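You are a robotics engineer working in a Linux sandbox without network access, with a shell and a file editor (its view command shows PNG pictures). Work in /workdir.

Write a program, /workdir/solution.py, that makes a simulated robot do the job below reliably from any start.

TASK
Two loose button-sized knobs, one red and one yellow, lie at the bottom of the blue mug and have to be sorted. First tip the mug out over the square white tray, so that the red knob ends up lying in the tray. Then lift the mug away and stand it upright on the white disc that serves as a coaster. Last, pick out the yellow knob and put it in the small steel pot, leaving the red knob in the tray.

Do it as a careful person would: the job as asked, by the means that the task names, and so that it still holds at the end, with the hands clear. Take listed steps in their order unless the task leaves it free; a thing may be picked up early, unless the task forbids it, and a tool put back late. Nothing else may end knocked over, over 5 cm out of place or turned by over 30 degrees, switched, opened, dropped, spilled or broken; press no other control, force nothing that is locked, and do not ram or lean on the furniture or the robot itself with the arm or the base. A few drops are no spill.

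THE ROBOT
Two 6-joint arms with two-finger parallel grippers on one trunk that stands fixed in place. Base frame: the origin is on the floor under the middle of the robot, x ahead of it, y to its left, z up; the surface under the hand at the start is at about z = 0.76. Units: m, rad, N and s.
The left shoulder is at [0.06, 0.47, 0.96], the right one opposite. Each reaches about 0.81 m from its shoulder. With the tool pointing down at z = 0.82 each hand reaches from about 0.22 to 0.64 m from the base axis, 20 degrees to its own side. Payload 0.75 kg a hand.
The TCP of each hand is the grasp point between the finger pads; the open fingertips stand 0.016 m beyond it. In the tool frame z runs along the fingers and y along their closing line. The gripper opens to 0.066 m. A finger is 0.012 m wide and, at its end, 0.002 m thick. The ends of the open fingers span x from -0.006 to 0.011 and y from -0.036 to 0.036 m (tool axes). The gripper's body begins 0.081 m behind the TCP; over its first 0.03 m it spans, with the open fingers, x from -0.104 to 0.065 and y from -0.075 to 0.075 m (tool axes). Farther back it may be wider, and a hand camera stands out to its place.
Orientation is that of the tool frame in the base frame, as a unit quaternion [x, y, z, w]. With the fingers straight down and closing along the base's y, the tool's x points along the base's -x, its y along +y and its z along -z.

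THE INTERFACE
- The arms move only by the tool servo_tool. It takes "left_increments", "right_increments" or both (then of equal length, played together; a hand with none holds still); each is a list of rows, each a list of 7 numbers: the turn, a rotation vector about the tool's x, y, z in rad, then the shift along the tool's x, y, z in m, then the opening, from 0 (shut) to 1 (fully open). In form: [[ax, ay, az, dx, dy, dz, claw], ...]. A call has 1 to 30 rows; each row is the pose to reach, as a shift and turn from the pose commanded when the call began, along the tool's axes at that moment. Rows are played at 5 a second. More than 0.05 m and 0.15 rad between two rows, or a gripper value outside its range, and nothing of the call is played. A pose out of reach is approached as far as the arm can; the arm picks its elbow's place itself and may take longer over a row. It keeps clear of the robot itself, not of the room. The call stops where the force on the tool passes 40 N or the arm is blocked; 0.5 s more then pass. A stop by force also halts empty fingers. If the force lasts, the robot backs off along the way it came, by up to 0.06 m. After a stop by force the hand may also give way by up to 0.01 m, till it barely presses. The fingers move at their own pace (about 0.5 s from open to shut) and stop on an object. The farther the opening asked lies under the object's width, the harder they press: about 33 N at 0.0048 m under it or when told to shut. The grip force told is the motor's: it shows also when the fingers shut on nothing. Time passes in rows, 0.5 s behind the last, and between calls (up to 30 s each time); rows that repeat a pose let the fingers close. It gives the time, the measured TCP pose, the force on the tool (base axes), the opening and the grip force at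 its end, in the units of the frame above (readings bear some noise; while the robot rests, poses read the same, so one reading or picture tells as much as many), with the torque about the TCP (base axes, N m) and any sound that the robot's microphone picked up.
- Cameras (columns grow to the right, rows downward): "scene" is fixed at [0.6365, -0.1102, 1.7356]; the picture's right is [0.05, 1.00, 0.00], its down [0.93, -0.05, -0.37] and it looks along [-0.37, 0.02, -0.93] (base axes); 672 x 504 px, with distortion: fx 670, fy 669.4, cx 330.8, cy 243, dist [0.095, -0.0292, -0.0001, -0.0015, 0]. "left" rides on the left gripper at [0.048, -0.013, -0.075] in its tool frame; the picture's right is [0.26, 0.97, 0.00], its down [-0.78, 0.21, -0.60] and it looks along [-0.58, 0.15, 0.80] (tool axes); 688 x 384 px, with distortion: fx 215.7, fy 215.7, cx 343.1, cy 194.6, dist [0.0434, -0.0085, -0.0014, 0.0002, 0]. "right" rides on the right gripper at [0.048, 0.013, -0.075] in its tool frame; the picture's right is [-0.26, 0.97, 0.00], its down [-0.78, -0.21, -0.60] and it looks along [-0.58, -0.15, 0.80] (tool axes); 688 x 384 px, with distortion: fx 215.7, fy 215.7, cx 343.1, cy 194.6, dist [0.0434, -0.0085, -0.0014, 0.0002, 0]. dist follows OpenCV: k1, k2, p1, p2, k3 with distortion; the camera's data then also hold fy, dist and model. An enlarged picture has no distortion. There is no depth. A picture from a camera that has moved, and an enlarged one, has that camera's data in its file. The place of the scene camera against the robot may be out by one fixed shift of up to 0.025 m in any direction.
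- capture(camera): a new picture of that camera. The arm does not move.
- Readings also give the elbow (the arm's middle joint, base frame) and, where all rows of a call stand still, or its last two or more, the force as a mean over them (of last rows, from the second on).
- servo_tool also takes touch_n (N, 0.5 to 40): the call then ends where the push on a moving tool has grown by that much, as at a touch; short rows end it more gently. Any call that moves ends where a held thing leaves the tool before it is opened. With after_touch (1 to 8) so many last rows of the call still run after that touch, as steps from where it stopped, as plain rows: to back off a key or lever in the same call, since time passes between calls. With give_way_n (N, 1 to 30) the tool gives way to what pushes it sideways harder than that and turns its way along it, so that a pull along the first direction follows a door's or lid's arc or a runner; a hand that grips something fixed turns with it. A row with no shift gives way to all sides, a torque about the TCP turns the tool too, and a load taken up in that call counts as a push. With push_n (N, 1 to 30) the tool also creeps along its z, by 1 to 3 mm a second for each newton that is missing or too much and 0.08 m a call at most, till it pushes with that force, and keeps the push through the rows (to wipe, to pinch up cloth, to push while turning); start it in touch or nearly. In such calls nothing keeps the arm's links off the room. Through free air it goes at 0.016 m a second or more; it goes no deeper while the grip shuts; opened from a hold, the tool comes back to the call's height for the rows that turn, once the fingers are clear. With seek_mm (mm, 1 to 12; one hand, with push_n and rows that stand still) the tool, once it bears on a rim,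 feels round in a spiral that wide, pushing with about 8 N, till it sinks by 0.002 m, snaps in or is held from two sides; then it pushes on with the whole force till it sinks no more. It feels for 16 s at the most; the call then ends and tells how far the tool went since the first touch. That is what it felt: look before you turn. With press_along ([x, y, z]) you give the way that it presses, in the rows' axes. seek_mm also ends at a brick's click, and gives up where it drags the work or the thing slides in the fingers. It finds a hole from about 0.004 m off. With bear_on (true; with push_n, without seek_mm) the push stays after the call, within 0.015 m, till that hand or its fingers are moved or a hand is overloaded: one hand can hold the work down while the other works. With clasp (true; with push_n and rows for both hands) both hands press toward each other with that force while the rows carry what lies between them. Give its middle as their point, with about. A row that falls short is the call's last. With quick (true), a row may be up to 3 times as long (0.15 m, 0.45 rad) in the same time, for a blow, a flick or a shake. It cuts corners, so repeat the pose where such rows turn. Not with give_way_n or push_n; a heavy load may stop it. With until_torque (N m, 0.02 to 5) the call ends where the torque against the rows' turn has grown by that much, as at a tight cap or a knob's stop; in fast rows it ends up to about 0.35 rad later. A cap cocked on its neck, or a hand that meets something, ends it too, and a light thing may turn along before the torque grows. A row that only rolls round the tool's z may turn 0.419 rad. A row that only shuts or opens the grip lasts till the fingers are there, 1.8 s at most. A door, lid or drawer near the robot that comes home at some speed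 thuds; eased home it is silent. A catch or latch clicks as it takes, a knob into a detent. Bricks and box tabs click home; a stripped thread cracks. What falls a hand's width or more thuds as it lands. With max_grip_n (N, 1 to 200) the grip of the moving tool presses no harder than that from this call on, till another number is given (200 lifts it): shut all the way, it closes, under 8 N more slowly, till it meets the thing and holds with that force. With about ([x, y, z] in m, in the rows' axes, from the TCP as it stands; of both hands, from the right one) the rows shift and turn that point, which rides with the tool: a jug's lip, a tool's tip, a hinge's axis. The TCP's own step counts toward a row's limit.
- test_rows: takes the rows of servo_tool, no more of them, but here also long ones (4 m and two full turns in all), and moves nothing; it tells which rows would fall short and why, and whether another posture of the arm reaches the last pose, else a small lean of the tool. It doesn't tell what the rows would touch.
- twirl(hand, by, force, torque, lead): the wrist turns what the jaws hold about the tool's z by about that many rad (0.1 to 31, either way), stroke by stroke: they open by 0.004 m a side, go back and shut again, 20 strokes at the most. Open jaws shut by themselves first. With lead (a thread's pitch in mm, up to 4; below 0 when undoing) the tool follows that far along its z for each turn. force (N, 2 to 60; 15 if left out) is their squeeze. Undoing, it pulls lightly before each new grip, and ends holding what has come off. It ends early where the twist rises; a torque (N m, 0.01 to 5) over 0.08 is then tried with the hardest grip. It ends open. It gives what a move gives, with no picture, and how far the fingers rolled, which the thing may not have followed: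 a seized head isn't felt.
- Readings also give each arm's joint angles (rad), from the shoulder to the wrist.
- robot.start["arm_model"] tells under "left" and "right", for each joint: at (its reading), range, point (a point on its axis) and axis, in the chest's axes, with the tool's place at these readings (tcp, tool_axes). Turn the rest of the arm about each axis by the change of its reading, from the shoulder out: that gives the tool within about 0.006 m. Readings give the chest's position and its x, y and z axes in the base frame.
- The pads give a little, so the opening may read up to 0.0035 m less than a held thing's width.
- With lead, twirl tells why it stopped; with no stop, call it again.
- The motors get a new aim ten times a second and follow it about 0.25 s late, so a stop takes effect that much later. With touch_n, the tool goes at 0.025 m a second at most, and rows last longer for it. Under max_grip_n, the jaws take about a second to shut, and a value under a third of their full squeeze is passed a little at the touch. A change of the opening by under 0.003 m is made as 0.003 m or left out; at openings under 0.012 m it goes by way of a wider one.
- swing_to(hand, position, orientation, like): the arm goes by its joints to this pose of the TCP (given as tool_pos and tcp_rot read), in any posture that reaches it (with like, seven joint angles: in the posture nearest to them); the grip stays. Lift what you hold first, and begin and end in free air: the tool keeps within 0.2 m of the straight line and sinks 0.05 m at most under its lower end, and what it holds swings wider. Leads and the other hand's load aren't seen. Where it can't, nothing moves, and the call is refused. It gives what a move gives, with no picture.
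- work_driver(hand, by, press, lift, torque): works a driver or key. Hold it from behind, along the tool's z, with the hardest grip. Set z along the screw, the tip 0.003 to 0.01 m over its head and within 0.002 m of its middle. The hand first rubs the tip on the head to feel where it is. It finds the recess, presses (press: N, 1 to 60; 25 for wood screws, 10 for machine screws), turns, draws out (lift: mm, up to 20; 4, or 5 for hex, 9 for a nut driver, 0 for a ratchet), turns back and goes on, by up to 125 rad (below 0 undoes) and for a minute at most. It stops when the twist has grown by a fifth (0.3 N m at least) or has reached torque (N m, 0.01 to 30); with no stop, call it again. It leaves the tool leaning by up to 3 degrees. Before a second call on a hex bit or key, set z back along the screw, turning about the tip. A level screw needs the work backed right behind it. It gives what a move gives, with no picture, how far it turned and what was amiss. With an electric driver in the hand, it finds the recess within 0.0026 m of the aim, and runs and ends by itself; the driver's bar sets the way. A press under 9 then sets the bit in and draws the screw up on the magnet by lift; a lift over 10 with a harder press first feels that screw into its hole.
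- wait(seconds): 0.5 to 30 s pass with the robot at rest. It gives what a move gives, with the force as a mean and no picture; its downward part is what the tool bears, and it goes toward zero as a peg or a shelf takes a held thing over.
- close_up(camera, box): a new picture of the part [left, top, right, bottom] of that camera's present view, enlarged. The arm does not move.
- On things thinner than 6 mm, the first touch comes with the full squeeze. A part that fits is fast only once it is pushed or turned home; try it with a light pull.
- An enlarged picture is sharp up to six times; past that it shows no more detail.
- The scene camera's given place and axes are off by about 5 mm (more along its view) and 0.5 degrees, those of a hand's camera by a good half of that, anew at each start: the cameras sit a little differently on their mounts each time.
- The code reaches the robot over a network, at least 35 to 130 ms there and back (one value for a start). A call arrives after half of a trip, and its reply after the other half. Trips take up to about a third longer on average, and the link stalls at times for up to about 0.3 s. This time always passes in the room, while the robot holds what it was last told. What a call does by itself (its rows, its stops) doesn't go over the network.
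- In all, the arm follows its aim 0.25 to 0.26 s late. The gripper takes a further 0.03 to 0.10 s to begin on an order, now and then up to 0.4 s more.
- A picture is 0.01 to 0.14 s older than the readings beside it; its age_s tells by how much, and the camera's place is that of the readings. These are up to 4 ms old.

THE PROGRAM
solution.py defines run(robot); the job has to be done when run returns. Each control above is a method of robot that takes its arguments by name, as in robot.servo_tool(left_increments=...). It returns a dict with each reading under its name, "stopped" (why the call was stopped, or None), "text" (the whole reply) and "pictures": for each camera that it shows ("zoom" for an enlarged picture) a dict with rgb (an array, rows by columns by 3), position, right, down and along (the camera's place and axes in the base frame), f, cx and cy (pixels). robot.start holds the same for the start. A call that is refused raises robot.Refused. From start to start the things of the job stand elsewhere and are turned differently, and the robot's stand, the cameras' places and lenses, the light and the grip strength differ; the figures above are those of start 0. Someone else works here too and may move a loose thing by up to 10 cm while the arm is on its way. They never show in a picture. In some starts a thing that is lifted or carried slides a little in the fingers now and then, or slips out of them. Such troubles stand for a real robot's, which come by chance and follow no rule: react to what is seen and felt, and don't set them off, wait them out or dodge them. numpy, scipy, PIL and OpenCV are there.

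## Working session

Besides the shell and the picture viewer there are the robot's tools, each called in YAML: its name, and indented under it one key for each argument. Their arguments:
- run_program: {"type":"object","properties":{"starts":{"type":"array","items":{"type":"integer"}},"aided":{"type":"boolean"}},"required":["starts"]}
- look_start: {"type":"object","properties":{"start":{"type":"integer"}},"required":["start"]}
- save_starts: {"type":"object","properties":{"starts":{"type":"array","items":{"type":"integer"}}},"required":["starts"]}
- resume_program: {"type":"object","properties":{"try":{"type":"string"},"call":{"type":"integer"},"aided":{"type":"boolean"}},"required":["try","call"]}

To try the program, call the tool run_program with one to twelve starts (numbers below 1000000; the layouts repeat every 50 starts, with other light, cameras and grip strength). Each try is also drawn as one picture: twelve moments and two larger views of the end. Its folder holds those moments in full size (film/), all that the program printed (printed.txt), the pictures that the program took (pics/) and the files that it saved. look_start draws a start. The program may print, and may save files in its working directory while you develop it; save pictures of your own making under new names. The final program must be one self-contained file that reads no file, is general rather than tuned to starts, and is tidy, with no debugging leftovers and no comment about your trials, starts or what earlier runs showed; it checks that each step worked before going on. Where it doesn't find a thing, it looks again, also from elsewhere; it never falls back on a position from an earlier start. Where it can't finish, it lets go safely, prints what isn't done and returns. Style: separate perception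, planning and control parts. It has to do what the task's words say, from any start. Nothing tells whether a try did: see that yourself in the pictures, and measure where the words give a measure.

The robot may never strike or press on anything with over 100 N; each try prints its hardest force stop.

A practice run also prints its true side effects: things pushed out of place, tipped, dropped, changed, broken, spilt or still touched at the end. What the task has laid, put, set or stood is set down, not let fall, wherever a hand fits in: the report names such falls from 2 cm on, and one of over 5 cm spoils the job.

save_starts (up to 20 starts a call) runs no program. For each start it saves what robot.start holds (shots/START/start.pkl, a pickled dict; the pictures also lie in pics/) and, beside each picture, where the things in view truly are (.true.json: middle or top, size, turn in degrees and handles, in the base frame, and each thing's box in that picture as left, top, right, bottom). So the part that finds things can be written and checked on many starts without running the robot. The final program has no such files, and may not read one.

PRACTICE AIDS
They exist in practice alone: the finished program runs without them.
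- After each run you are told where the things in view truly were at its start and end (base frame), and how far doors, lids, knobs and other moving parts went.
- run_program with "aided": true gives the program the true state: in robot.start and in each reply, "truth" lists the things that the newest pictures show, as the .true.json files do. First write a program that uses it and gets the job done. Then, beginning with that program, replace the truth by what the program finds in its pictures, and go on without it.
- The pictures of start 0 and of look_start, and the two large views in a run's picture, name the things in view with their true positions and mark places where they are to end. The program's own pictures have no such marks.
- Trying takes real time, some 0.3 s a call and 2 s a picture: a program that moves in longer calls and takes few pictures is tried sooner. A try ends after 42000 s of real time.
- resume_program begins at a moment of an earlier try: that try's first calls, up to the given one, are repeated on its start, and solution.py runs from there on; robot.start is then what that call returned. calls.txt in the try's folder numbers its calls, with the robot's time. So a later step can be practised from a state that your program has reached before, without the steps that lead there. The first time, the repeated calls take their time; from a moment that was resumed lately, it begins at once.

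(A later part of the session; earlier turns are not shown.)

```bash
cd /workdir && cat dev/src/c_plan.py
```

```text
# ======================================================================================
# Planning: the room as obstacles, ways through it, grips and places
# ======================================================================================

# Joint ranges, a little inside the true ones and away from a straight elbow or wrist.
LOWEST = np.array([-2.9, -1.7, 0.42, -2.9, 0.3, -2.9])
HIGHEST = np.array([2.9, 1.15, 2.95, 2.9, 2.1, 2.9])
# The devices behind the things, and the robot's own platform.
DEVICE_TOP, PLATFORM_FRONT, PLATFORM_TOP = 0.838, 0.19, 0.835
RIM_DEPTH, RIM_OPENING = 0.02, 0.034

Obstacle = namedtuple("Obstacle", "top distance")
Pinch = namedtuple("Pinch", "axes offset opening")


def lattice(low, high, spacing=0.015):
    """Points on the surface of a box."""
    axes = [np.linspace(a, b, int(np.ceil((b - a) / spacing)) + 1) for a, b in zip(low, high)]
    points = np.array(list(itertools.product(*axes)))
    return points[(np.isclose(points, low) | np.isclose(points, high)).any(axis=1)]


# Finger rail, hand camera, the bracket opposite it, and the housing, in the tool's frame.
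HAND_PARTS = [lattice((-0.037, -0.075, -0.118), (0.031, 0.075, -0.098)), lattice((0.034, -0.027, -0.105), (0.063, 0.027, -0.078)),
              lattice((-0.12, -0.023, -0.15), (-0.04, 0.023, -0.103)), lattice((-0.035, -0.032, -0.17), (0.03, 0.032, -0.12))]
MUG_POINTS = np.vstack([ring(MUG_RADIUS, height, 20)[0] for height in np.linspace(0, MUG_HEIGHT, 5)] + [np.zeros((1, 3))]
                       + [HANDLE + [0.005, s * 0.008, 0] for s in (1, -1)])


def finger_points(width):
    levels = np.linspace(FINGER[0][0], FINGER[-1][0], 16)
    table = np.array(FINGER[::-1]).T
    sections = [(z, np.interp(z, table[0], table[1]), np.interp(z, table[0], table[2])) for z in levels]
    return np.vstack([finger_corners(width, sign, sections) for sign in (1, -1)])


def hand_points(width, load=None):
    """The hand, and the points of what it holds, in the tool's frame."""
    return np.vstack([finger_points(width), *HAND_PARTS] + ([] if load is None else [load]))


def round_obstacle(centre, radius, top):
    return Obstacle(top, lambda p: np.hypot(*(p[:, :2] - centre[:2]).T) - radius)


class Room:
    """The obstacles as they stand now: shapes on the table, each up to its top."""

    def __init__(self, world, without=()):
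        self.world = world
        tray = inverse(world.thing("tray"))
        wall = (TRAY_HALF + TRAY_INNER) / 2

        def from_tray_middle(points):
            return np.abs(apply(tray, points)[:, :2]).max(axis=1)

        self.floors = [Obstacle(TABLE, lambda p: -np.ones(len(p))), Obstacle(TABLE + TRAY_FLOOR, lambda p: from_tray_middle(p) - wall)]
        self.obstacles = [Obstacle(TABLE + TRAY_HEIGHT, lambda p: np.abs(from_tray_middle(p) - wall) - (TRAY_HALF - wall)),
                          Obstacle(DEVICE_TOP, lambda p: world.free_span[1] - p[:, 0]),
                          Obstacle(PLATFORM_TOP, lambda p: p[:, 0] - PLATFORM_FRONT)]
        if "pot" not in without:
            self.obstacles.append(round_obstacle(world.place("pot"), POT_RADIUS + 0.001, TABLE + POT_HEIGHT))
        if "mug" in world.known and "mug" not in without:
            mug = world.thing("mug")
            self.obstacles += [round_obstacle(mug[:3, 3], MUG_RADIUS, mug[2, 3] + MUG_HEIGHT),
                               round_obstacle(apply(mug, 0.055 * X), 0.021, mug[2, 3] + 0.087)]
        self.obstacles += [round_obstacle(knob.centre, KNOB_RADIUS + 0.001, knob.centre[2] + KNOB_RADIUS)
                           for knob in world.knobs if knob not in without]

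    @staticmethod
    def spheres(side, tool, points):
        """Centres and radii that cover the hand's points, the wrist and the forearm."""
        options = postures(side, tool)
        wrist = tool[:3, 3] - HAND_LENGTH * tool[:3, 2]
        elbow = arm_chain(side, options[0])[0] if options else wrist
        arm = wrist + np.linspace(0, 0.6, 7)[:, None] * (elbow - wrist)
        return np.vstack([apply(tool, points), arm]), np.r_[np.zeros(len(points)), np.full(len(arm), 0.04)]

    def gap(self, centres, radii=0.0):
        """The least distance of spheres from the obstacles; the floors don't count."""
        gaps = []
        for top, distance in self.obstacles:
            beside, above = distance(centres), centres[:, 2] - top
            gaps.append((np.hypot(beside.clip(0), above.clip(0)) + np.maximum(beside, above).clip(None, 0) - radii).min())
        return min(gaps)

    def clearance(self, side, tool, points):
        return self.gap(*self.spheres(side, tool, points))

    def lowest(self, side, tool, points, margin):
        """The lowest height of the tool at which everything stays `margin` away from obstacles and floors."""
        centres, radii = self.spheres(side, tool, points)
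        rise = -np.inf
        for top, distance in self.floors + self.obstacles:
            square = (radii + margin) ** 2 - distance(centres).clip(0) ** 2
            rise = np.max((top + np.sqrt(square.clip(0)) - centres[:, 2])[square > 0], initial=rise)
        return tool[2, 3] + rise

    def raised(self, side, path, points, margin, slope=0.012):
        """The path, lifted where it comes too near anything, with ramps before and behind."""
        heights = np.array([max(tool[2, 3], self.lowest(side, tool, points, margin)) for tool in path])
        rises = heights - [tool[2, 3] for tool in path]
        index = np.arange(len(path))
        rises = (rises - slope * (np.abs(index[:, None] - index) - 1).clip(0)).max(axis=1)
        return [shifted(tool, rise * Z) for tool, rise in zip(path, rises)]


def within_limits(joints):
    return joints is not None and bool(((joints > LOWEST) & (joints < HIGHEST)).all())


def posture(world, side, tool):
    """The joint readings for a true pose of the tool, with the wrist bent the usual way; None if out of reach."""
    options = postures(side, tool)
    joints = world.joints_for(side, tool, options[0]) if options else None
    return joints if within_limits(joints) else None


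def strain(joints):
    """A measure that rises from 0 as the joints come near their limits."""
    return np.square((1 - np.minimum(joints - LOWEST, HIGHEST - joints) / 0.5).clip(0)).sum()


def track(world, side, path):
    """The postures along a path; None if it leaves the arm's reach or a joint would have to jump."""
    result = []
    for tool in path:
        result.append(posture(world, side, tool))
        if result[-1] is None or np.abs(result[-1] - result[-2:][0]).max() > 0.7:
            return None
    return result


def transit(room, side, start, goal, points, margin):
    """A way between two poses, led by the joints and lifted over what stands between; None if there is none."""
    world = room.world
    ends = [world.joints_for(side, tool, options[0]) for tool in (start, goal) for options in [postures(side, tool)] if options]
    if len(ends) < 2 or ends[0] is None or ends[1] is None:
        return None
    count = int(max(2, np.abs(ends[1] - ends[0]).max() / 0.13, np.linalg.norm((goal - start)[:3, 3]) / 0.02))
    path = []
    for share in np.linspace(0, 1, count + 1):
        tool = world.true_tool(side, ends[0] + share * (ends[1] - ends[0]))
        tool[2, 3] = start[2, 3] + share * (goal - start)[2, 3]
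        path.append(tool)
    path = room.raised(side, path, points, margin) + [goal]
    return path if all(postures(side, tool) for tool in path) and track(world, side, path[3:]) else None


def backed(tool, distance):
    return shifted(tool, -distance * tool[:3, 2])


def vantages(world, side, target, distance):
    """Poses from which the hand's camera has a clear view of a point, the steepest first."""
    outward = bearing(target - SHOULDER[side])
    for lean, swerve in sorted(itertools.product((-0.15, 0.1, 0.35, 0.6), (0, 0.6, -0.6)), key=lambda o: o[0] + 0.3 * abs(o[1])):
        axes = pointing(outward + swerve, lean)
        tool = pose(axes, target - axes @ (np.array([0.048, 0, -0.075]) + distance * unit(np.array([-0.2, 0, 1]))))
        joints = posture(world, side, tool)
        if joints is not None and joints[2] > LOWEST[2] + 0.15:
            yield tool


def rim_grips():
    """Upright pinches of the mug's wall, away from the handle, as the tool's pose in the mug's frame."""
    for azimuth, sign in itertools.product(np.radians(np.arange(60, 301, 15)), (1, -1)):
        outward = heading(azimuth)
        axes = np.c_[np.cross(sign * outward, -Z), sign * outward, -Z]
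        yield pose(axes, (MUG_RADIUS - 0.0025) * outward + (MUG_HEIGHT - RIM_DEPTH) * Z)


def rim_grip_cost(room, side, mug, grip, above=0.07):
    """How awkward it is to take or leave the mug so; infinite if it can't be done."""
    tool = mug @ grip
    joints = [posture(room.world, side, backed(tool, distance)) for distance in (0, above)]
    gap = room.clearance(side, tool, hand_points(RIM_OPENING)) if joints[0] is not None and joints[1] is not None else 0
    return strain(joints[1]) + 3 * max(0, 1 - gap / 0.025) ** 2 if gap > 0.004 else np.inf


def ranked(options):
    """From pairs of cost and choice, the possible choices, the cheapest first."""
    return [choice for cost, choice in sorted(options, key=lambda option: option[0]) if np.isfinite(cost)]


def plan_rim_grips(room, side):
    """Ways to take the standing mug, the best first."""
    mug = room.world.thing("mug")
    return ranked((rim_grip_cost(room, side, mug, grip) + 0.3 * grip[0, 3] / MUG_RADIUS, grip) for grip in rim_grips())


def plan_handover(room):
    """A free spot, in the tray or beside it, where the right hand can leave the mug and the left can take it."""
    world, options = room.world, []
    foot = ring(MUG_RADIUS, 0, 20)[0]
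    for x, y in itertools.product(np.arange(0.28, 0.46, 0.01), np.arange(-0.12, 0.14, 0.01)):
        spot = np.array([x, y, world.level([x, y])])
        gap = min(room.gap(spot + foot), np.hypot(*(spot - world.place("disc"))[:2]) - DISC_RADIUS - MUG_RADIUS)
        if gap > 0.012 and (spot[2] > TABLE or x > world.free_span[0] + MUG_RADIUS):
            reach = np.array([np.hypot(*(spot - shoulder)[:2]) for shoulder in SHOULDER.values()])
            options.append((np.square((reach - [0.5, 0.52]).clip(0) / 0.05).sum() + np.square(max(0, 0.045 - gap) / 0.015), spot))
    if not options:
        raise Failure("there is no room to set the mug down")
    return ranked(options)[0]


def plan_set_down(room, side, start, grip, spot):
    """A low way to stand the held mug on a spot: the path to above it, and the mug's pose there."""
    points, options = hand_points(MUG_WALL, apply(inverse(grip), MUG_POINTS)), []
    for yaw in np.arange(24) * np.pi / 12:
        mug = upright(spot, yaw)
        gap = room.gap(apply(mug, MUG_POINTS))
        cost = rim_grip_cost(room, side, mug, grip, 0.05) + 3 * max(0, 1 - gap / 0.025) ** 2 if gap > 0.004 else np.inf
        options.append((cost + 0.15 * np.linalg.norm(twist_between(start, mug @ grip)[:3]), (cost, mug)))
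    ways = []
    for cost, mug in ranked(options)[:10]:
        path = transit(room, side, start, backed(mug @ grip, 0.03), points, 0.02)
        if path:
            ways.append((cost + 0.01 * len(path) + 20 * max(step[2, 3] - path[-1][2, 3] for step in path), (path, mug)))
    return ranked(ways)[0] if ways else None


def tipped(grip, direction, tilt, lip):
    """The tool's pose with the mug's pinched side uppermost, its foot toward `direction` and its lip at a point."""
    azimuth = bearing(grip[:3, 3])
    axes = turn(Z * direction) @ turn(-Y * tilt) @ turn(-Z * azimuth)
    return pose(axes, lip - axes @ (MUG_HEIGHT * Z - MUG_RADIUS * heading(azimuth))) @ grip


def plan_tipping(room, side, start, grip):
    """A way to tip the held mug out low over the tray, in three parts: into line, up to level, and beyond."""
    world, points = room.world, hand_points(MUG_WALL, apply(inverse(grip), MUG_POINTS))
    tray, margin = world.thing("tray"), 0.011
    level, pouring, steepest = np.radians([96, 106, 120])

    def low(direction, tilt, lip, margin):
        tool = tipped(grip, direction, tilt, lip)
        for _ in range(2):
            tool[2, 3] = room.lowest(side, tool, points, margin)
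        return tool

    options = []
    for u, v, direction in itertools.product(*[np.linspace(-0.06, 0.06, 7)] * 2, np.radians(np.arange(-180, 180, 10))):
        lip = apply(tray, np.array([u, v, 0.05]))
        if np.cos(direction - bearing(lip - SHOULDER[side])) < 0:
            continue
        tool = tipped(grip, direction, pouring, lip)
        joints = posture(world, side, tool)
        if joints is not None:
            height = low(direction, pouring, lip, margin)[2, 3] - tool[2, 3]
            # The knobs shoot on beyond the lip; they should come down in the middle of the tray.
            miss = np.hypot(*(lip - 0.045 * heading(direction) - tray[:3, 3])[:2])
            options.append((height / 0.01 + (miss / 0.035) ** 2 + strain(joints), (direction, lip)))
    for direction, lip in ranked(options)[:60]:
        beyond = [low(direction, tilt, lip, margin) for tilt in np.arange(level, steepest, 0.035)]
        wrists = [backed(tool, HAND_LENGTH)[:3, 3] for tool in (start, beyond[0])]
        tilting = []
        for share in np.linspace(0, 1, 25):
            tool = tipped(grip, direction, share * level, lip)
            tool[:2, 3] = (wrists[0] + share * (wrists[1] - wrists[0]) + HAND_LENGTH * tool[:3, 2])[:2]
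            tool[2, 3] = room.lowest(side, tool, points, 0.028 - 0.012 * share ** 4)
            tilting.append(tool)
        tilting = room.raised(side, tilting, points, 0.016)
        if track(world, side, tilting + beyond):
            lining_up = transit(room, side, start, tilting[0], points, 0.02)
            if lining_up:
                return lining_up, tilting, beyond
    return None


def knob_pinch(knob, axes, offset):
    """The tool's pose with its fingertips just off the floor on both sides of a knob, `offset` along its x."""
    middle = knob.centre + offset * axes[:, 0]
    tip, half, _ = FINGER[0]
    beyond = (middle[2] - knob.points[:, 2].min() - 0.003 - half * abs(axes[2, 0])) / -axes[2, 2]
    return pose(axes, middle + (beyond - tip) * axes[:, 2])


def tool_axes(world, side, point):
    """The tool's axes with which a hand can come straight down to a point, or leaning, and their cost."""
    for azimuth, lean in itertools.product(np.arange(24) * np.pi / 12, (0, 0.22, -0.22, 0.45, -0.45, 0.65)):
        tool = pose(pointing(azimuth, lean), point)
        joints = [posture(world, side, backed(tool, distance)) for distance in (0.005, 0.07)]
        if joints[0] is not None and joints[1] is not None:
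            yield tool[:3, :3], 0.3 * strain(joints[0]) + (lean / 0.5) ** 2 + 0.05 * abs(joints[0][5])


def plan_knob_pinches(room, side, knob):
    """Ways to pinch a knob, as the tool's axes, its offset and the opening, the best first."""
    options = []
    for axes, cost in tool_axes(room.world, side, knob.centre):
        # A knob on its side is best taken by its flanks or by its ends.
        cost += 4 * (knob.place[:3, 2] @ axes[:, 1] * knob.place[:3, 2] @ np.cross(axes[:, 1], Z)) ** 2
        width = 2 * np.abs((knob.points - knob.centre) @ axes[:, 1]).max()
        for offset, play in itertools.product((0, 0.003, -0.003), (0.007, 0.004)):
            opening = width + 2 * play
            tool, points = knob_pinch(knob, axes, offset), np.vstack([hand_points(opening), finger_points(width)])
            gap = min(room.clearance(side, backed(tool, distance), points) for distance in (0, 0.02))
            if gap > 0.001:
                options.append((cost + 0.3 * (offset != 0) + 4 * max(0, 1 - min(gap, play) / 0.007) ** 2, Pinch(axes, offset, opening)))
    return ranked(options)


def plan_drags(room, side, knob):
    """Ways to pull a knob into the open with shut fingertips on its top: the tool's first and last pose."""
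    top = np.r_[knob.centre[:2], knob.points[:, 2].max()]
    low = np.r_[knob.centre[:2], knob.points[:, 2].min()]
    pulls = [0.03 * heading(angle) for angle in np.arange(16) * np.pi / 8]
    pull = max(pulls, key=lambda pull: sum(room.gap((low + share * pull)[None]) for share in (0.2, 0.5, 1)))
    options = []
    for axes, cost in tool_axes(room.world, side, top):
        tool = pose(axes, top - FINGER[0][0] * axes[:, 2] + FINGER[0][1] * abs(axes[2, 0]) * Z)
        gap = min(room.clearance(side, shifted(tool, share * pull), hand_points(0)) for share in (0, 1))
        if gap > 0.001 and posture(room.world, side, shifted(tool, pull)) is not None:
            options.append((3 * cost + 3 * max(0, 1 - gap / 0.007) ** 2, (tool, shifted(tool, pull))))
    return ranked(options)


def plan_clear_spots(room):
    """Spots on the tray's floor that are clear all round and that both hands reach, the best first."""
    options = []
    for spot in room.world.inside("tray").spots[::17]:
        reach = max(np.hypot(*(spot - shoulder)[:2]) for shoulder in SHOULDER.values())
        options.append((reach / 0.05 + (max(0, 0.06 - room.gap(spot[None])) / 0.012) ** 2, spot))
    return ranked(options)


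def plan_lowering(room, side, start, point, points, hover):
    """A way to bring the tool to `hover` over a point, fingers down: the path, and the tool's pose at the point."""
    options = [(cost + 0.1 * np.linalg.norm(turn_vector(axes @ start[:3, :3].T)) + 30 * (1 + axes[2, 2]), pose(axes, point))
               for axes, cost in tool_axes(room.world, side, point)]
    for tool in ranked(options)[:12]:
        path = transit(room, side, start, shifted(tool, hover * Z), points, 0.015)
        if path:
            return path, tool
    return None


def plan_showing(room, side, start, grip, points, eye):
    """A way to turn the cap of a held knob toward an eye, low over the tray."""
    options = []
    for azimuth, lean, roll in itertools.product(np.arange(12) * np.pi / 6, (1.4, 1.7, 2.0), np.arange(4) * np.pi / 2):
        tool = pose(pointing(azimuth, lean) @ turn(Z * roll), room.world.place("tray") + 0.1 * Z)
        tool[2, 3] = room.lowest(side, tool, points, 0.025)
        facing, joints = (tool @ inverse(grip))[:3, 2] @ unit(eye - tool[:3, 3]), posture(room.world, side, tool)
        if facing > 0.25 and joints is not None:
            options.append((strain(joints) + 10 * tool[2, 3] - 2 * facing, tool))
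    paths = (transit(room, side, start, tool, points, 0.02) for tool in ranked(options))
    return next((path for path in paths if path), None)
```

```bash
cd /workdir && sed -n 1,350p dev/src/b_view.py
```

```text
# ======================================================================================
# Perception: pictures, outlines of the things, and a filter that also calibrates the arms
# ======================================================================================

# Kinds of edge. Three are named after what lies on their inner side. RIM is a thin bright line, and
# GLINT such a line in places and a step of either sense in others. The tray's wall shows two steps
# from light to dark: a soft one at its FOOT, and a sharp but often weaker one at its TOP.
LIGHT, BLUE, DARK, RIM, GLINT, FOOT, TOP = range(7)
# Cross-sections of a finger: place along the tool's z, half width, thickness.
FINGER = [(0.016, 0.005, 0.002), (-0.01, 0.011, 0.010), (-0.036, 0.019, 0.019),
          (-0.047, 0.026, 0.026), (-0.072, 0.026, 0.026), (-0.081, 0.026, 0.042)]

EDGE_NOISE = 1.5

Reading = namedtuple("Reading", "side joints tool width")
# `odds` is the share of such points at which an edge has to show.
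Outline = namedtuple("Outline", "points tangents kinds odds")


def finger_corners(width, sign, sections, margin=0.0):
    return np.array([[x, sign * (width / 2 + y), z + margin] for z, half, thick in sections
                     for x in (-half - margin, half + margin) for y in (-margin, thick + margin)])


class View:
    """One picture, freed of distortion. `reading` is that of the arm that carries the camera."""

    def __init__(self, picture, reading=None):
        self.reading = reading
        self.focal = np.array([picture["f"], picture.get("fy", picture["f"])])
        self.centre = np.array([picture["cx"], picture["cy"]])
        axes = np.c_[picture["right"], picture["down"], picture["along"]]
        self.camera = pose(Rotation.from_matrix(axes).as_matrix(), picture["position"])
        rgb = picture["rgb"]
        self.size = np.array(rgb.shape[1::-1])
        self.clear = np.ones(rgb.shape[:2], np.uint8)
        if "dist" in picture:
            lens = np.array([[self.focal[0], 0, self.centre[0]], [0, self.focal[1], self.centre[1]], [0, 0, 1]])
            maps = cv2.initUndistortRectifyMap(lens, np.array(picture["dist"]), None, lens, rgb.shape[1::-1], cv2.CV_32FC1)
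            rgb = cv2.remap(rgb, *maps, cv2.INTER_CUBIC, borderMode=cv2.BORDER_REPLICATE)
            self.clear = cv2.remap(self.clear, *maps, cv2.INTER_NEAREST)
        self.rgb = cv2.GaussianBlur(rgb.astype(np.float32), (0, 0), 0.7)
        light = self.rgb.mean(axis=2) / 255
        around = cv2.blur(light, (41, 41)) + 0.15
        blue = (self.rgb[..., 2] - self.rgb[..., 0]) / 255 / np.sqrt(around) / 2 - 0.4 * (light - 0.5).clip(0)
        logarithm = np.log(self.rgb / 255 + 0.1)
        self.channels = {LIGHT: light, FOOT: light, TOP: light, BLUE: blue, GLINT: light / np.sqrt(around),
                         DARK: -logarithm[..., 2] / 4, RIM: logarithm[..., 0] / 2}
        if reading is not None:
            for sign in (1, -1):
                for sections in (FINGER[:3], FINGER[3:5]):
                    self.hide(apply(reading.tool, finger_corners(reading.width, sign, sections, 0.0035)), self.camera)

    def project(self, points, camera):
        local = (points - camera[:3, 3]) @ camera[:3, :3]
        return local[..., :2] / np.maximum(local[..., 2:], 1e-3) * self.focal + self.centre

    def covered(self, points, camera):
        """A mask of what the convex body round these points covers."""
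        mask = np.zeros_like(self.clear)
        depths = (points - camera[:3, 3]) @ camera[:3, 2] - 0.005
        ahead = depths > 0
        if ahead.any():
            shares = depths[ahead, None] / (depths[ahead, None] - depths[~ahead])
            cuts = points[ahead, None] + shares[..., None] * (points[~ahead] - points[ahead, None])
            corners = self.project(np.vstack([points[ahead], cuts.reshape(-1, 3)]), camera)
            cv2.fillConvexPoly(mask, cv2.convexHull(corners.round().astype(np.int32)), 1)
        return mask

    def hide(self, points, camera):
        """Leave a body out of all searches."""
        self.clear &= 1 - self.covered(points, camera)

    @staticmethod
    def sample(image, pixels):
        grid = np.clip(pixels, -1e4, 1e4).astype(np.float32).reshape(len(pixels), -1, 2)
        smooth = cv2.INTER_NEAREST if image.dtype == np.uint8 else cv2.INTER_LINEAR
        return cv2.remap(image, grid[..., 0], grid[..., 1], smooth).reshape(pixels.shape[:-1] + image.shape[2:])

    def normals(self, points, tangents, camera):
        """The pixels of outline points and the outward normals there."""
        pixels = self.project(points, camera)
        along = unit(self.project(points + 1e-4 * tangents, camera) - pixels)
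        return pixels, along[..., ::-1] * [-1, 1]

    def edges(self, outline, camera, reach):
        """Search across an outline for its edges: their pixels, normals, which were found, which could be seen."""
        pixels, normals = self.normals(outline.points, outline.tangents, camera)
        span = int(np.clip(0.006 * self.focal[0] / np.linalg.norm(outline.points - camera[:3, 3], axis=1).min(), 4, 24))
        steps = np.arange(-2 * reach - 2 * span, 2 * reach + 2 * span + 1) / 2
        probes = pixels[:, None] + steps[:, None] * normals[:, None]
        sideways = (normals[:, ::-1] * [1, -1])[:, None]
        profile, free = np.zeros(probes.shape[:2]), np.zeros(probes.shape[:2], bool)
        for kind in np.unique(outline.kinds):
            rows = outline.kinds == kind
            profile[rows] = np.mean([self.sample(self.channels[kind], probes[rows] + k * sideways[rows])
                                     for k in (-1.5, 0, 1.5)], axis=0)
            free[rows] = self.sample(self.clear, probes[rows]) > 0

        def moved(table, by):
            return table[:, 2 * span + by:len(steps) - 2 * span + by]

        kinds, step = outline.kinds[:, None], moved(profile, -2) - moved(profile, 2)
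        ridge = (moved(profile, -1) + moved(profile, 1) - moved(profile, -span) - moved(profile, span)) / 2
        ridge -= 0.3 * np.abs(moved(profile, -span) - moved(profile, span))
        half = max(2, round(0.4 * span))
        rise = moved(profile, 2 - half) - np.max([moved(profile, -by) for by in range(2 + half, 2 * span)], axis=0)
        rim = (rise.clip(0) + (moved(profile, half - 2) - moved(profile, half + 2)).clip(0)) / 1.5
        strength = np.select([kinds == RIM, kinds == GLINT], [rim, np.maximum(2 * ridge, np.abs(step))], step)
        strength *= moved(free, -span) & moved(free, span)
        # A white thing's border leads from bright to dark, unlike the shadings within it.
        contrast = moved(profile, -2) / (np.abs(np.minimum(moved(profile, 2), moved(profile, 4))) + 0.08)
        # The top of a wall that faces the camera has the foot at a known distance inside it.
        wall = ((pixels - self.project(wall_foot(outline.points, outline.tangents), camera)) * normals).sum(axis=1)[:, None]
        within = self.sample(self.channels[FOOT], probes - (wall * normals)[:, None])
        paired = np.where(wall > 3, (moved(within, -4) - moved(within, 4)).clip(0) + 0.02, 1)
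        offsets = steps[2 * span:-2 * span]
        weight = np.select([kinds == LIGHT, kinds == TOP], [contrast, contrast * paired], 1) * np.exp(-0.5 * (offsets / reach) ** 2)
        chosen = (strength * weight).argmax(axis=1)
        peak = (strength * (np.abs(np.arange(len(offsets)) - chosen[:, None]) <= 3)).argmax(axis=1).clip(1, len(offsets) - 2)
        before, top, after = (strength[np.arange(len(peak)), peak + k] for k in (-1, 0, 1))
        offset = offsets[peak] + 0.5 * np.clip(0.5 * (before - after) / np.minimum(before - 2 * top + after, -1e-6), -1, 1)
        visible = free[:, len(steps) // 2 - span - 2] & free[:, len(steps) // 2 + span + 2] & (outline.kinds != FOOT)
        return pixels + offset[:, None] * normals, normals, visible & (top > 0.025) & (before > 0) & (after > 0), visible


def edge(points, tangents, kind, odds=0.7):
    """An outline of one kind. Seen from the camera, outlines run anticlockwise."""
    return Outline(points, np.broadcast_to(tangents, points.shape), np.full(len(points), kind), np.full(len(points), odds))


def joined(outlines):
    return Outline(*(np.concatenate(parts) for parts in zip(*outlines)))


def placed(outline, p):
    return outline._replace(points=apply(p, outline.points), tangents=outline.tangents @ p[:3, :3].T)


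def only(outline, chosen):
    return Outline(*(part[chosen] for part in outline))


def flanks(eye, radius, heights, kind):
    """The two straight sides of a standing cylinder as seen from the eye."""
    distance = np.hypot(*eye[:2])
    if distance < radius + 0.2 * abs(eye[2]) or distance < 1.3 * radius:
        return []
    spread = np.arccos(radius / distance)
    return [edge(radius * heading(bearing(eye) + s * spread) + heights[:, None] * Z, s * Z, kind) for s in (1, -1)]


def behind_cylinder(points, eye, radius, height):
    """Which points a standing cylinder hides, or shows itself behind."""
    ray = points - eye
    a, b = (ray[:, :2] ** 2).sum(axis=1) + 1e-12, ray[:, :2] @ eye[:2]
    square = b ** 2 - a * (eye[:2] @ eye[:2] - radius ** 2)
    root = np.sqrt(np.maximum(square, 0))
    levels = eye[2] + ray[:, 2] * np.array([(-b - root) / a, (-b + root) / a])
    return (square > 0) & (levels.min(axis=0) < height) & (levels.max(axis=0) > 0)


def wall_foot(points, tangents):
    """Where the tray's floor begins under points of its rim."""
    return points + 0.007 * np.cross(Z, tangents) - 0.025 * Z


def tray_outline(eye):
    parts = []
    for outward in (X, Y, -X, -Y):
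        tangent = np.cross(Z, outward)
        top = (TRAY_HALF + 0.0005) * outward + np.linspace(-0.104, 0.104, 18)[:, None] * tangent + (TRAY_HEIGHT - 0.0017) * Z
        parts.append(edge(top, tangent, TOP))
        if eye @ outward < TRAY_HALF - 0.2 * eye[2]:
            parts.append(edge(wall_foot(top[1::2], tangent), tangent, FOOT))
    return joined(parts)


def disc_outline(eye):
    return edge(*ring(DISC_RADIUS - 0.0013, DISC_HEIGHT, 32), LIGHT)


def pot_outline(eye):
    """The rim, and what shows of the floor: that is bright, unless it mirrors an arm."""
    floor = edge(*ring(POT_RADIUS - 0.0037, POT_FLOOR, 24), LIGHT, 0.3)
    at_rim = floor.points + (eye - floor.points) * (POT_HEIGHT - POT_FLOOR) / (eye[2] - POT_FLOOR)
    rim = edge(*ring(POT_RADIUS - 0.0002, POT_HEIGHT, 36 if np.linalg.norm(eye) > 0.28 else 60), GLINT)
    return joined([rim, only(floor, np.hypot(*at_rim[:, :2].T) < POT_RADIUS - 0.004)])


def mug_body_outline(eye):
    foot = edge(*ring(MUG_RADIUS - 0.0016, 0.002, 24), BLUE)
    faces = (unit(foot.points * [1, 1, 0]) * unit((eye - foot.points) * [1, 1, 0])).sum(axis=1) > 0.3
    return joined([*flanks(eye, MUG_RADIUS - 0.0007, np.linspace(0.01, 0.085, 8), BLUE), mug_mouth_outline(36), only(foot, faces)])


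def mug_mouth_outline(count=48):
    """All that shows of the body on a white ground, which its glaze mirrors and its rim merges with."""
    return edge(*ring(MUG_RADIUS - 0.0015, MUG_HEIGHT - 0.0008, count), RIM)


def handle_outline(eye):
    """Both sides of the handle's tube, where the mug's body is not in line with them."""
    middle, tangents = (HANDLE[1:] + HANDLE[:-1]) / 2, unit(np.diff(HANDLE, axis=0))
    middle, tangents = np.vstack([middle, HANDLE[1:-1]]), np.vstack([tangents, unit(HANDLE[2:] - HANDLE[:-2])])
    across = unit(np.cross(tangents, eye - middle))
    half = np.hypot(0.0065 * across[:, 1], 0.0045 * np.hypot(across[:, 0], across[:, 2]))[:, None]
    sides = joined(edge(middle + s * half * across, s * tangents, BLUE, 0.3) for s in (1, -1))
    return only(sides, ~behind_cylinder(sides.points, eye, MUG_RADIUS + 0.002, MUG_HEIGHT + 0.002))


OUTLINES = {"tray": tray_outline, "disc": disc_outline, "mug": mug_body_outline, "pot": pot_outline}
RADII = {"tray": TRAY_HALF, "disc": DISC_RADIUS, "pot": POT_RADIUS, "mug": MUG_RADIUS}
# The part of the table that the arms can work on: x, then y.
WORKSPACE = ((0.18, 0.54), (-0.54, 0.54))


def match(view, pixels, normals, kinds, slack):
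    """How well each of many placings of an outline fits the picture, if it may be off by `slack` pixels."""
    across = np.broadcast_to(normals * np.maximum(slack, 2.0), pixels.shape)
    scores = np.zeros(pixels.shape[:2])
    for kind in np.unique(kinds):
        at, step = pixels[:, kinds == kind], across[:, kinds == kind]
        values = np.array([view.sample(view.channels[kind], at + s * step) for s in (-1, -1 / 3, 1 / 3, 1)])
        inner, outer = values[[0, 0, 1, 2]], values[[3, 1, 2, 3]]
        if kind in (LIGHT, FOOT, TOP):
            score = np.log((inner + 0.08) / (outer + 0.08)).clip(-0.6, 0.6) / 0.6 * (inner / 0.45).clip(0, 1)
        elif kind == BLUE:
            score = ((inner - outer) / 0.12).clip(-1, 1) * ((inner + 0.03) / 0.07).clip(0, 1)
        elif kind == DARK:
            score = ((inner - outer) / 0.2).clip(-1, 1)
        elif kind == RIM:
            score = ((values[1:3].max(axis=0) - values[[0, 3]].mean(axis=0)) / 0.12).clip(-1, 1)[None]
        else:
            # An edge of either sense counts, but clutter, which changes along the outline too, does not.
            beside = [view.sample(view.channels[kind], at + s * step[..., ::-1] * [1, -1]) for s in (-1, 1)]
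            score = ((np.abs(inner - outer) - np.abs(beside[0] - beside[1])) / 0.08).clip(-1, 1)
        shows = view.sample(view.clear, at - step) * view.sample(view.clear, at + step)
        scores[:, kinds == kind] = shows * (score[0] + 2 * score.max(axis=0)) / 3
    return scores.sum(axis=1)


def match_shifted(view, camera, outline, shifts, slack):
    """The same for an outline in space at many shifts, with the slack in metres."""
    points = outline.points + shifts[:, None]
    distance = np.linalg.norm(points.mean(axis=1) - camera[:3, 3], axis=1)[:, None, None]
    return match(view, *view.normals(points, outline.tangents, camera), outline.kinds, slack * view.focal[0] / distance)


def candidates(view, camera, name, area, count=5):
    """The likeliest places of a thing in an area of the table, best first, as (x, y, yaw)."""
    step, cell = {"tray": (0.01, 0.14), "disc": (0.005, 0.09)}.get(name, (0.003, 0.06))
    axis = np.arange(-cell / 2, cell / 2, step)
    shifts = np.array([(x, y, 0) for x in axis for y in axis])
    found = []
    for x, y in itertools.product(*(np.linspace(low + cell / 2, high - cell / 2, int(np.ceil((high - low) / cell))) for low, high in area)):
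        for yaw in np.arange(12) * np.pi / 24 if name == "tray" else [0.0]:
            place = upright([x, y, TABLE], yaw)
            outline = placed(OUTLINES[name](apply(inverse(place), camera[:3, 3])), place)
            scores = match_shifted(view, camera, outline, shifts, step) / len(outline.points)
            found.append((scores.max(), np.r_[shifts[scores.argmax(), :2] + [x, y], yaw]))
    best = []
    for score, place in sorted(found, key=lambda item: -item[0]):
        if score > 0.15 and len(best) < count and all(np.hypot(*(place - other)[:2]) > 0.03 for other in best):
            best.append(place)
    return best


def handle_direction(view, camera, foot):
    """The yaw at which the handle stands out from the mug, or None if it doesn't show."""
    yaws, scores = np.arange(120) * np.pi / 60, []
    for yaw in yaws:
        place = upright(foot, yaw)
        outline = placed(handle_outline(apply(inverse(place), camera[:3, 3])), place)
        scores.append(match_shifted(view, camera, outline, np.zeros((1, 3)), 0.004)[0] if len(outline.points) else 0)
    return yaws[np.argmax(scores)] if max(scores) > 4 else None


def slopes_of(function, state, free):
    """The derivatives of a function that depends on the entries `free` alone."""
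    values = function(state)
    slopes = np.zeros((len(values), len(state)))
    for index in free:
        slopes[:, index] = (function(state + 1e-6 * (np.arange(len(state)) == index)) - values) / 1e-6
    return slopes


def trace(view, shape, viewpoint, guess, prior, covariance, free, swell=0.0003):
    """Fit a state to the edges in a picture, robustly and under a Gaussian prior; None if it isn't borne out.

    `viewpoint(state)` is the camera's pose in a thing's frame and `shape(eye)` the thing's outline there.
    Only the entries `free` move it. The thing may look larger or smaller than it is by about `swell`.
    """
    state, prior = np.r_[guess, 0], np.r_[prior, 0]
    information = block_diag(np.linalg.inv(covariance), swell ** -2)
    for share in np.linspace(0, 1, 5):
        camera = viewpoint(state[:-1])
        outline = shape(camera[:3, 3])
        if len(outline.points) < 16:
            return None
        scale = view.focal[0] / np.linalg.norm(outline.points - camera[:3, 3], axis=1).mean()
        reach = round(max(7, 0.012 * scale) ** (1 - share) * max(3, 0.003 * scale) ** share)
        pixels, normals, found, visible = view.edges(outline, camera, reach)
        if found.sum() < 16:
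            return None

        def errors(trial):
            return ((view.project(outline.points, viewpoint(trial[:-1])) - pixels) * normals).sum(axis=1)[found] + scale * trial[-1]

        for _ in range(3):
            misses, slopes = errors(state), slopes_of(errors, state, [*free, len(state) - 1])
            weighted = slopes / (1 + (1.5 * misses / reach) ** 2)[:, None] ** 2 / EDGE_NOISE ** 2
            total = information + weighted.T @ slopes
            state = state - np.linalg.solve(total, weighted.T @ misses + information @ (state - prior))
    agreeing, change = (np.abs(errors(state)) < 0.45 * reach).sum(), state - prior
    if agreeing < max(16, outline.odds[visible].sum()) or change @ information @ change > 30:
        return None
    return state[:-1], np.linalg.inv(total)[:-1, :-1]


def held_mug(view, camera, grip):
    """How the mug sits in the fingers now: the tool's pose in its frame, or None. The camera is in the tool's frame."""
    def viewpoint(twist):
        return grip @ inverse(nudged(np.eye(4), twist)) @ camera

    outline = mug_mouth_outline(90)
    twists = [np.array([0, 0, twist, 0, 0, slide]) for twist in np.arange(-8, 9) * 0.045 for slide in np.arange(-5, 11) * 0.002]
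    pixels, normals = zip(*(view.normals(outline.points, outline.tangents, viewpoint(twist)) for twist in twists))
    scores = match(view, np.array(pixels), np.array(normals), outline.kinds, 9)
    spreads = np.array([0.01, 0.012, 0.2, 0.002, 0.0015, 0.01])
    for best in np.argsort(-scores)[:4]:
        result = trace(view, lambda eye: outline, viewpoint, twists[best], np.zeros(6), np.diag(spreads ** 2), range(6))
        if result:
            return viewpoint(result[0]) @ inverse(camera)
    return None


KNOB_POINTS = np.vstack([ring(KNOB_RADIUS, -KNOB_HEIGHT / 2, 16)[0], ring(KNOB_TOP_RADIUS, KNOB_HEIGHT / 2 + 0.001, 16)[0]])
# How a knob can rest on a floor: cap up, cap down, or on its side.
STANCES = ([pose(None, 0.008 * Z), pose(turn(X * np.pi), 0.009 * Z)]
           + [pose(turn(Z * yaw) @ turn(Y * 1.69), 0.0092 * Z) for yaw in np.arange(24) * np.pi / 12])

# Somewhere that knobs may lie: spots on its floor, and the border through which they are seen.
Area = namedtuple("Area", "spots border")


class Knob:
    """A knob's pose. `yellowness` is the yellow area seen on it less the red, in square millimetres."""
```

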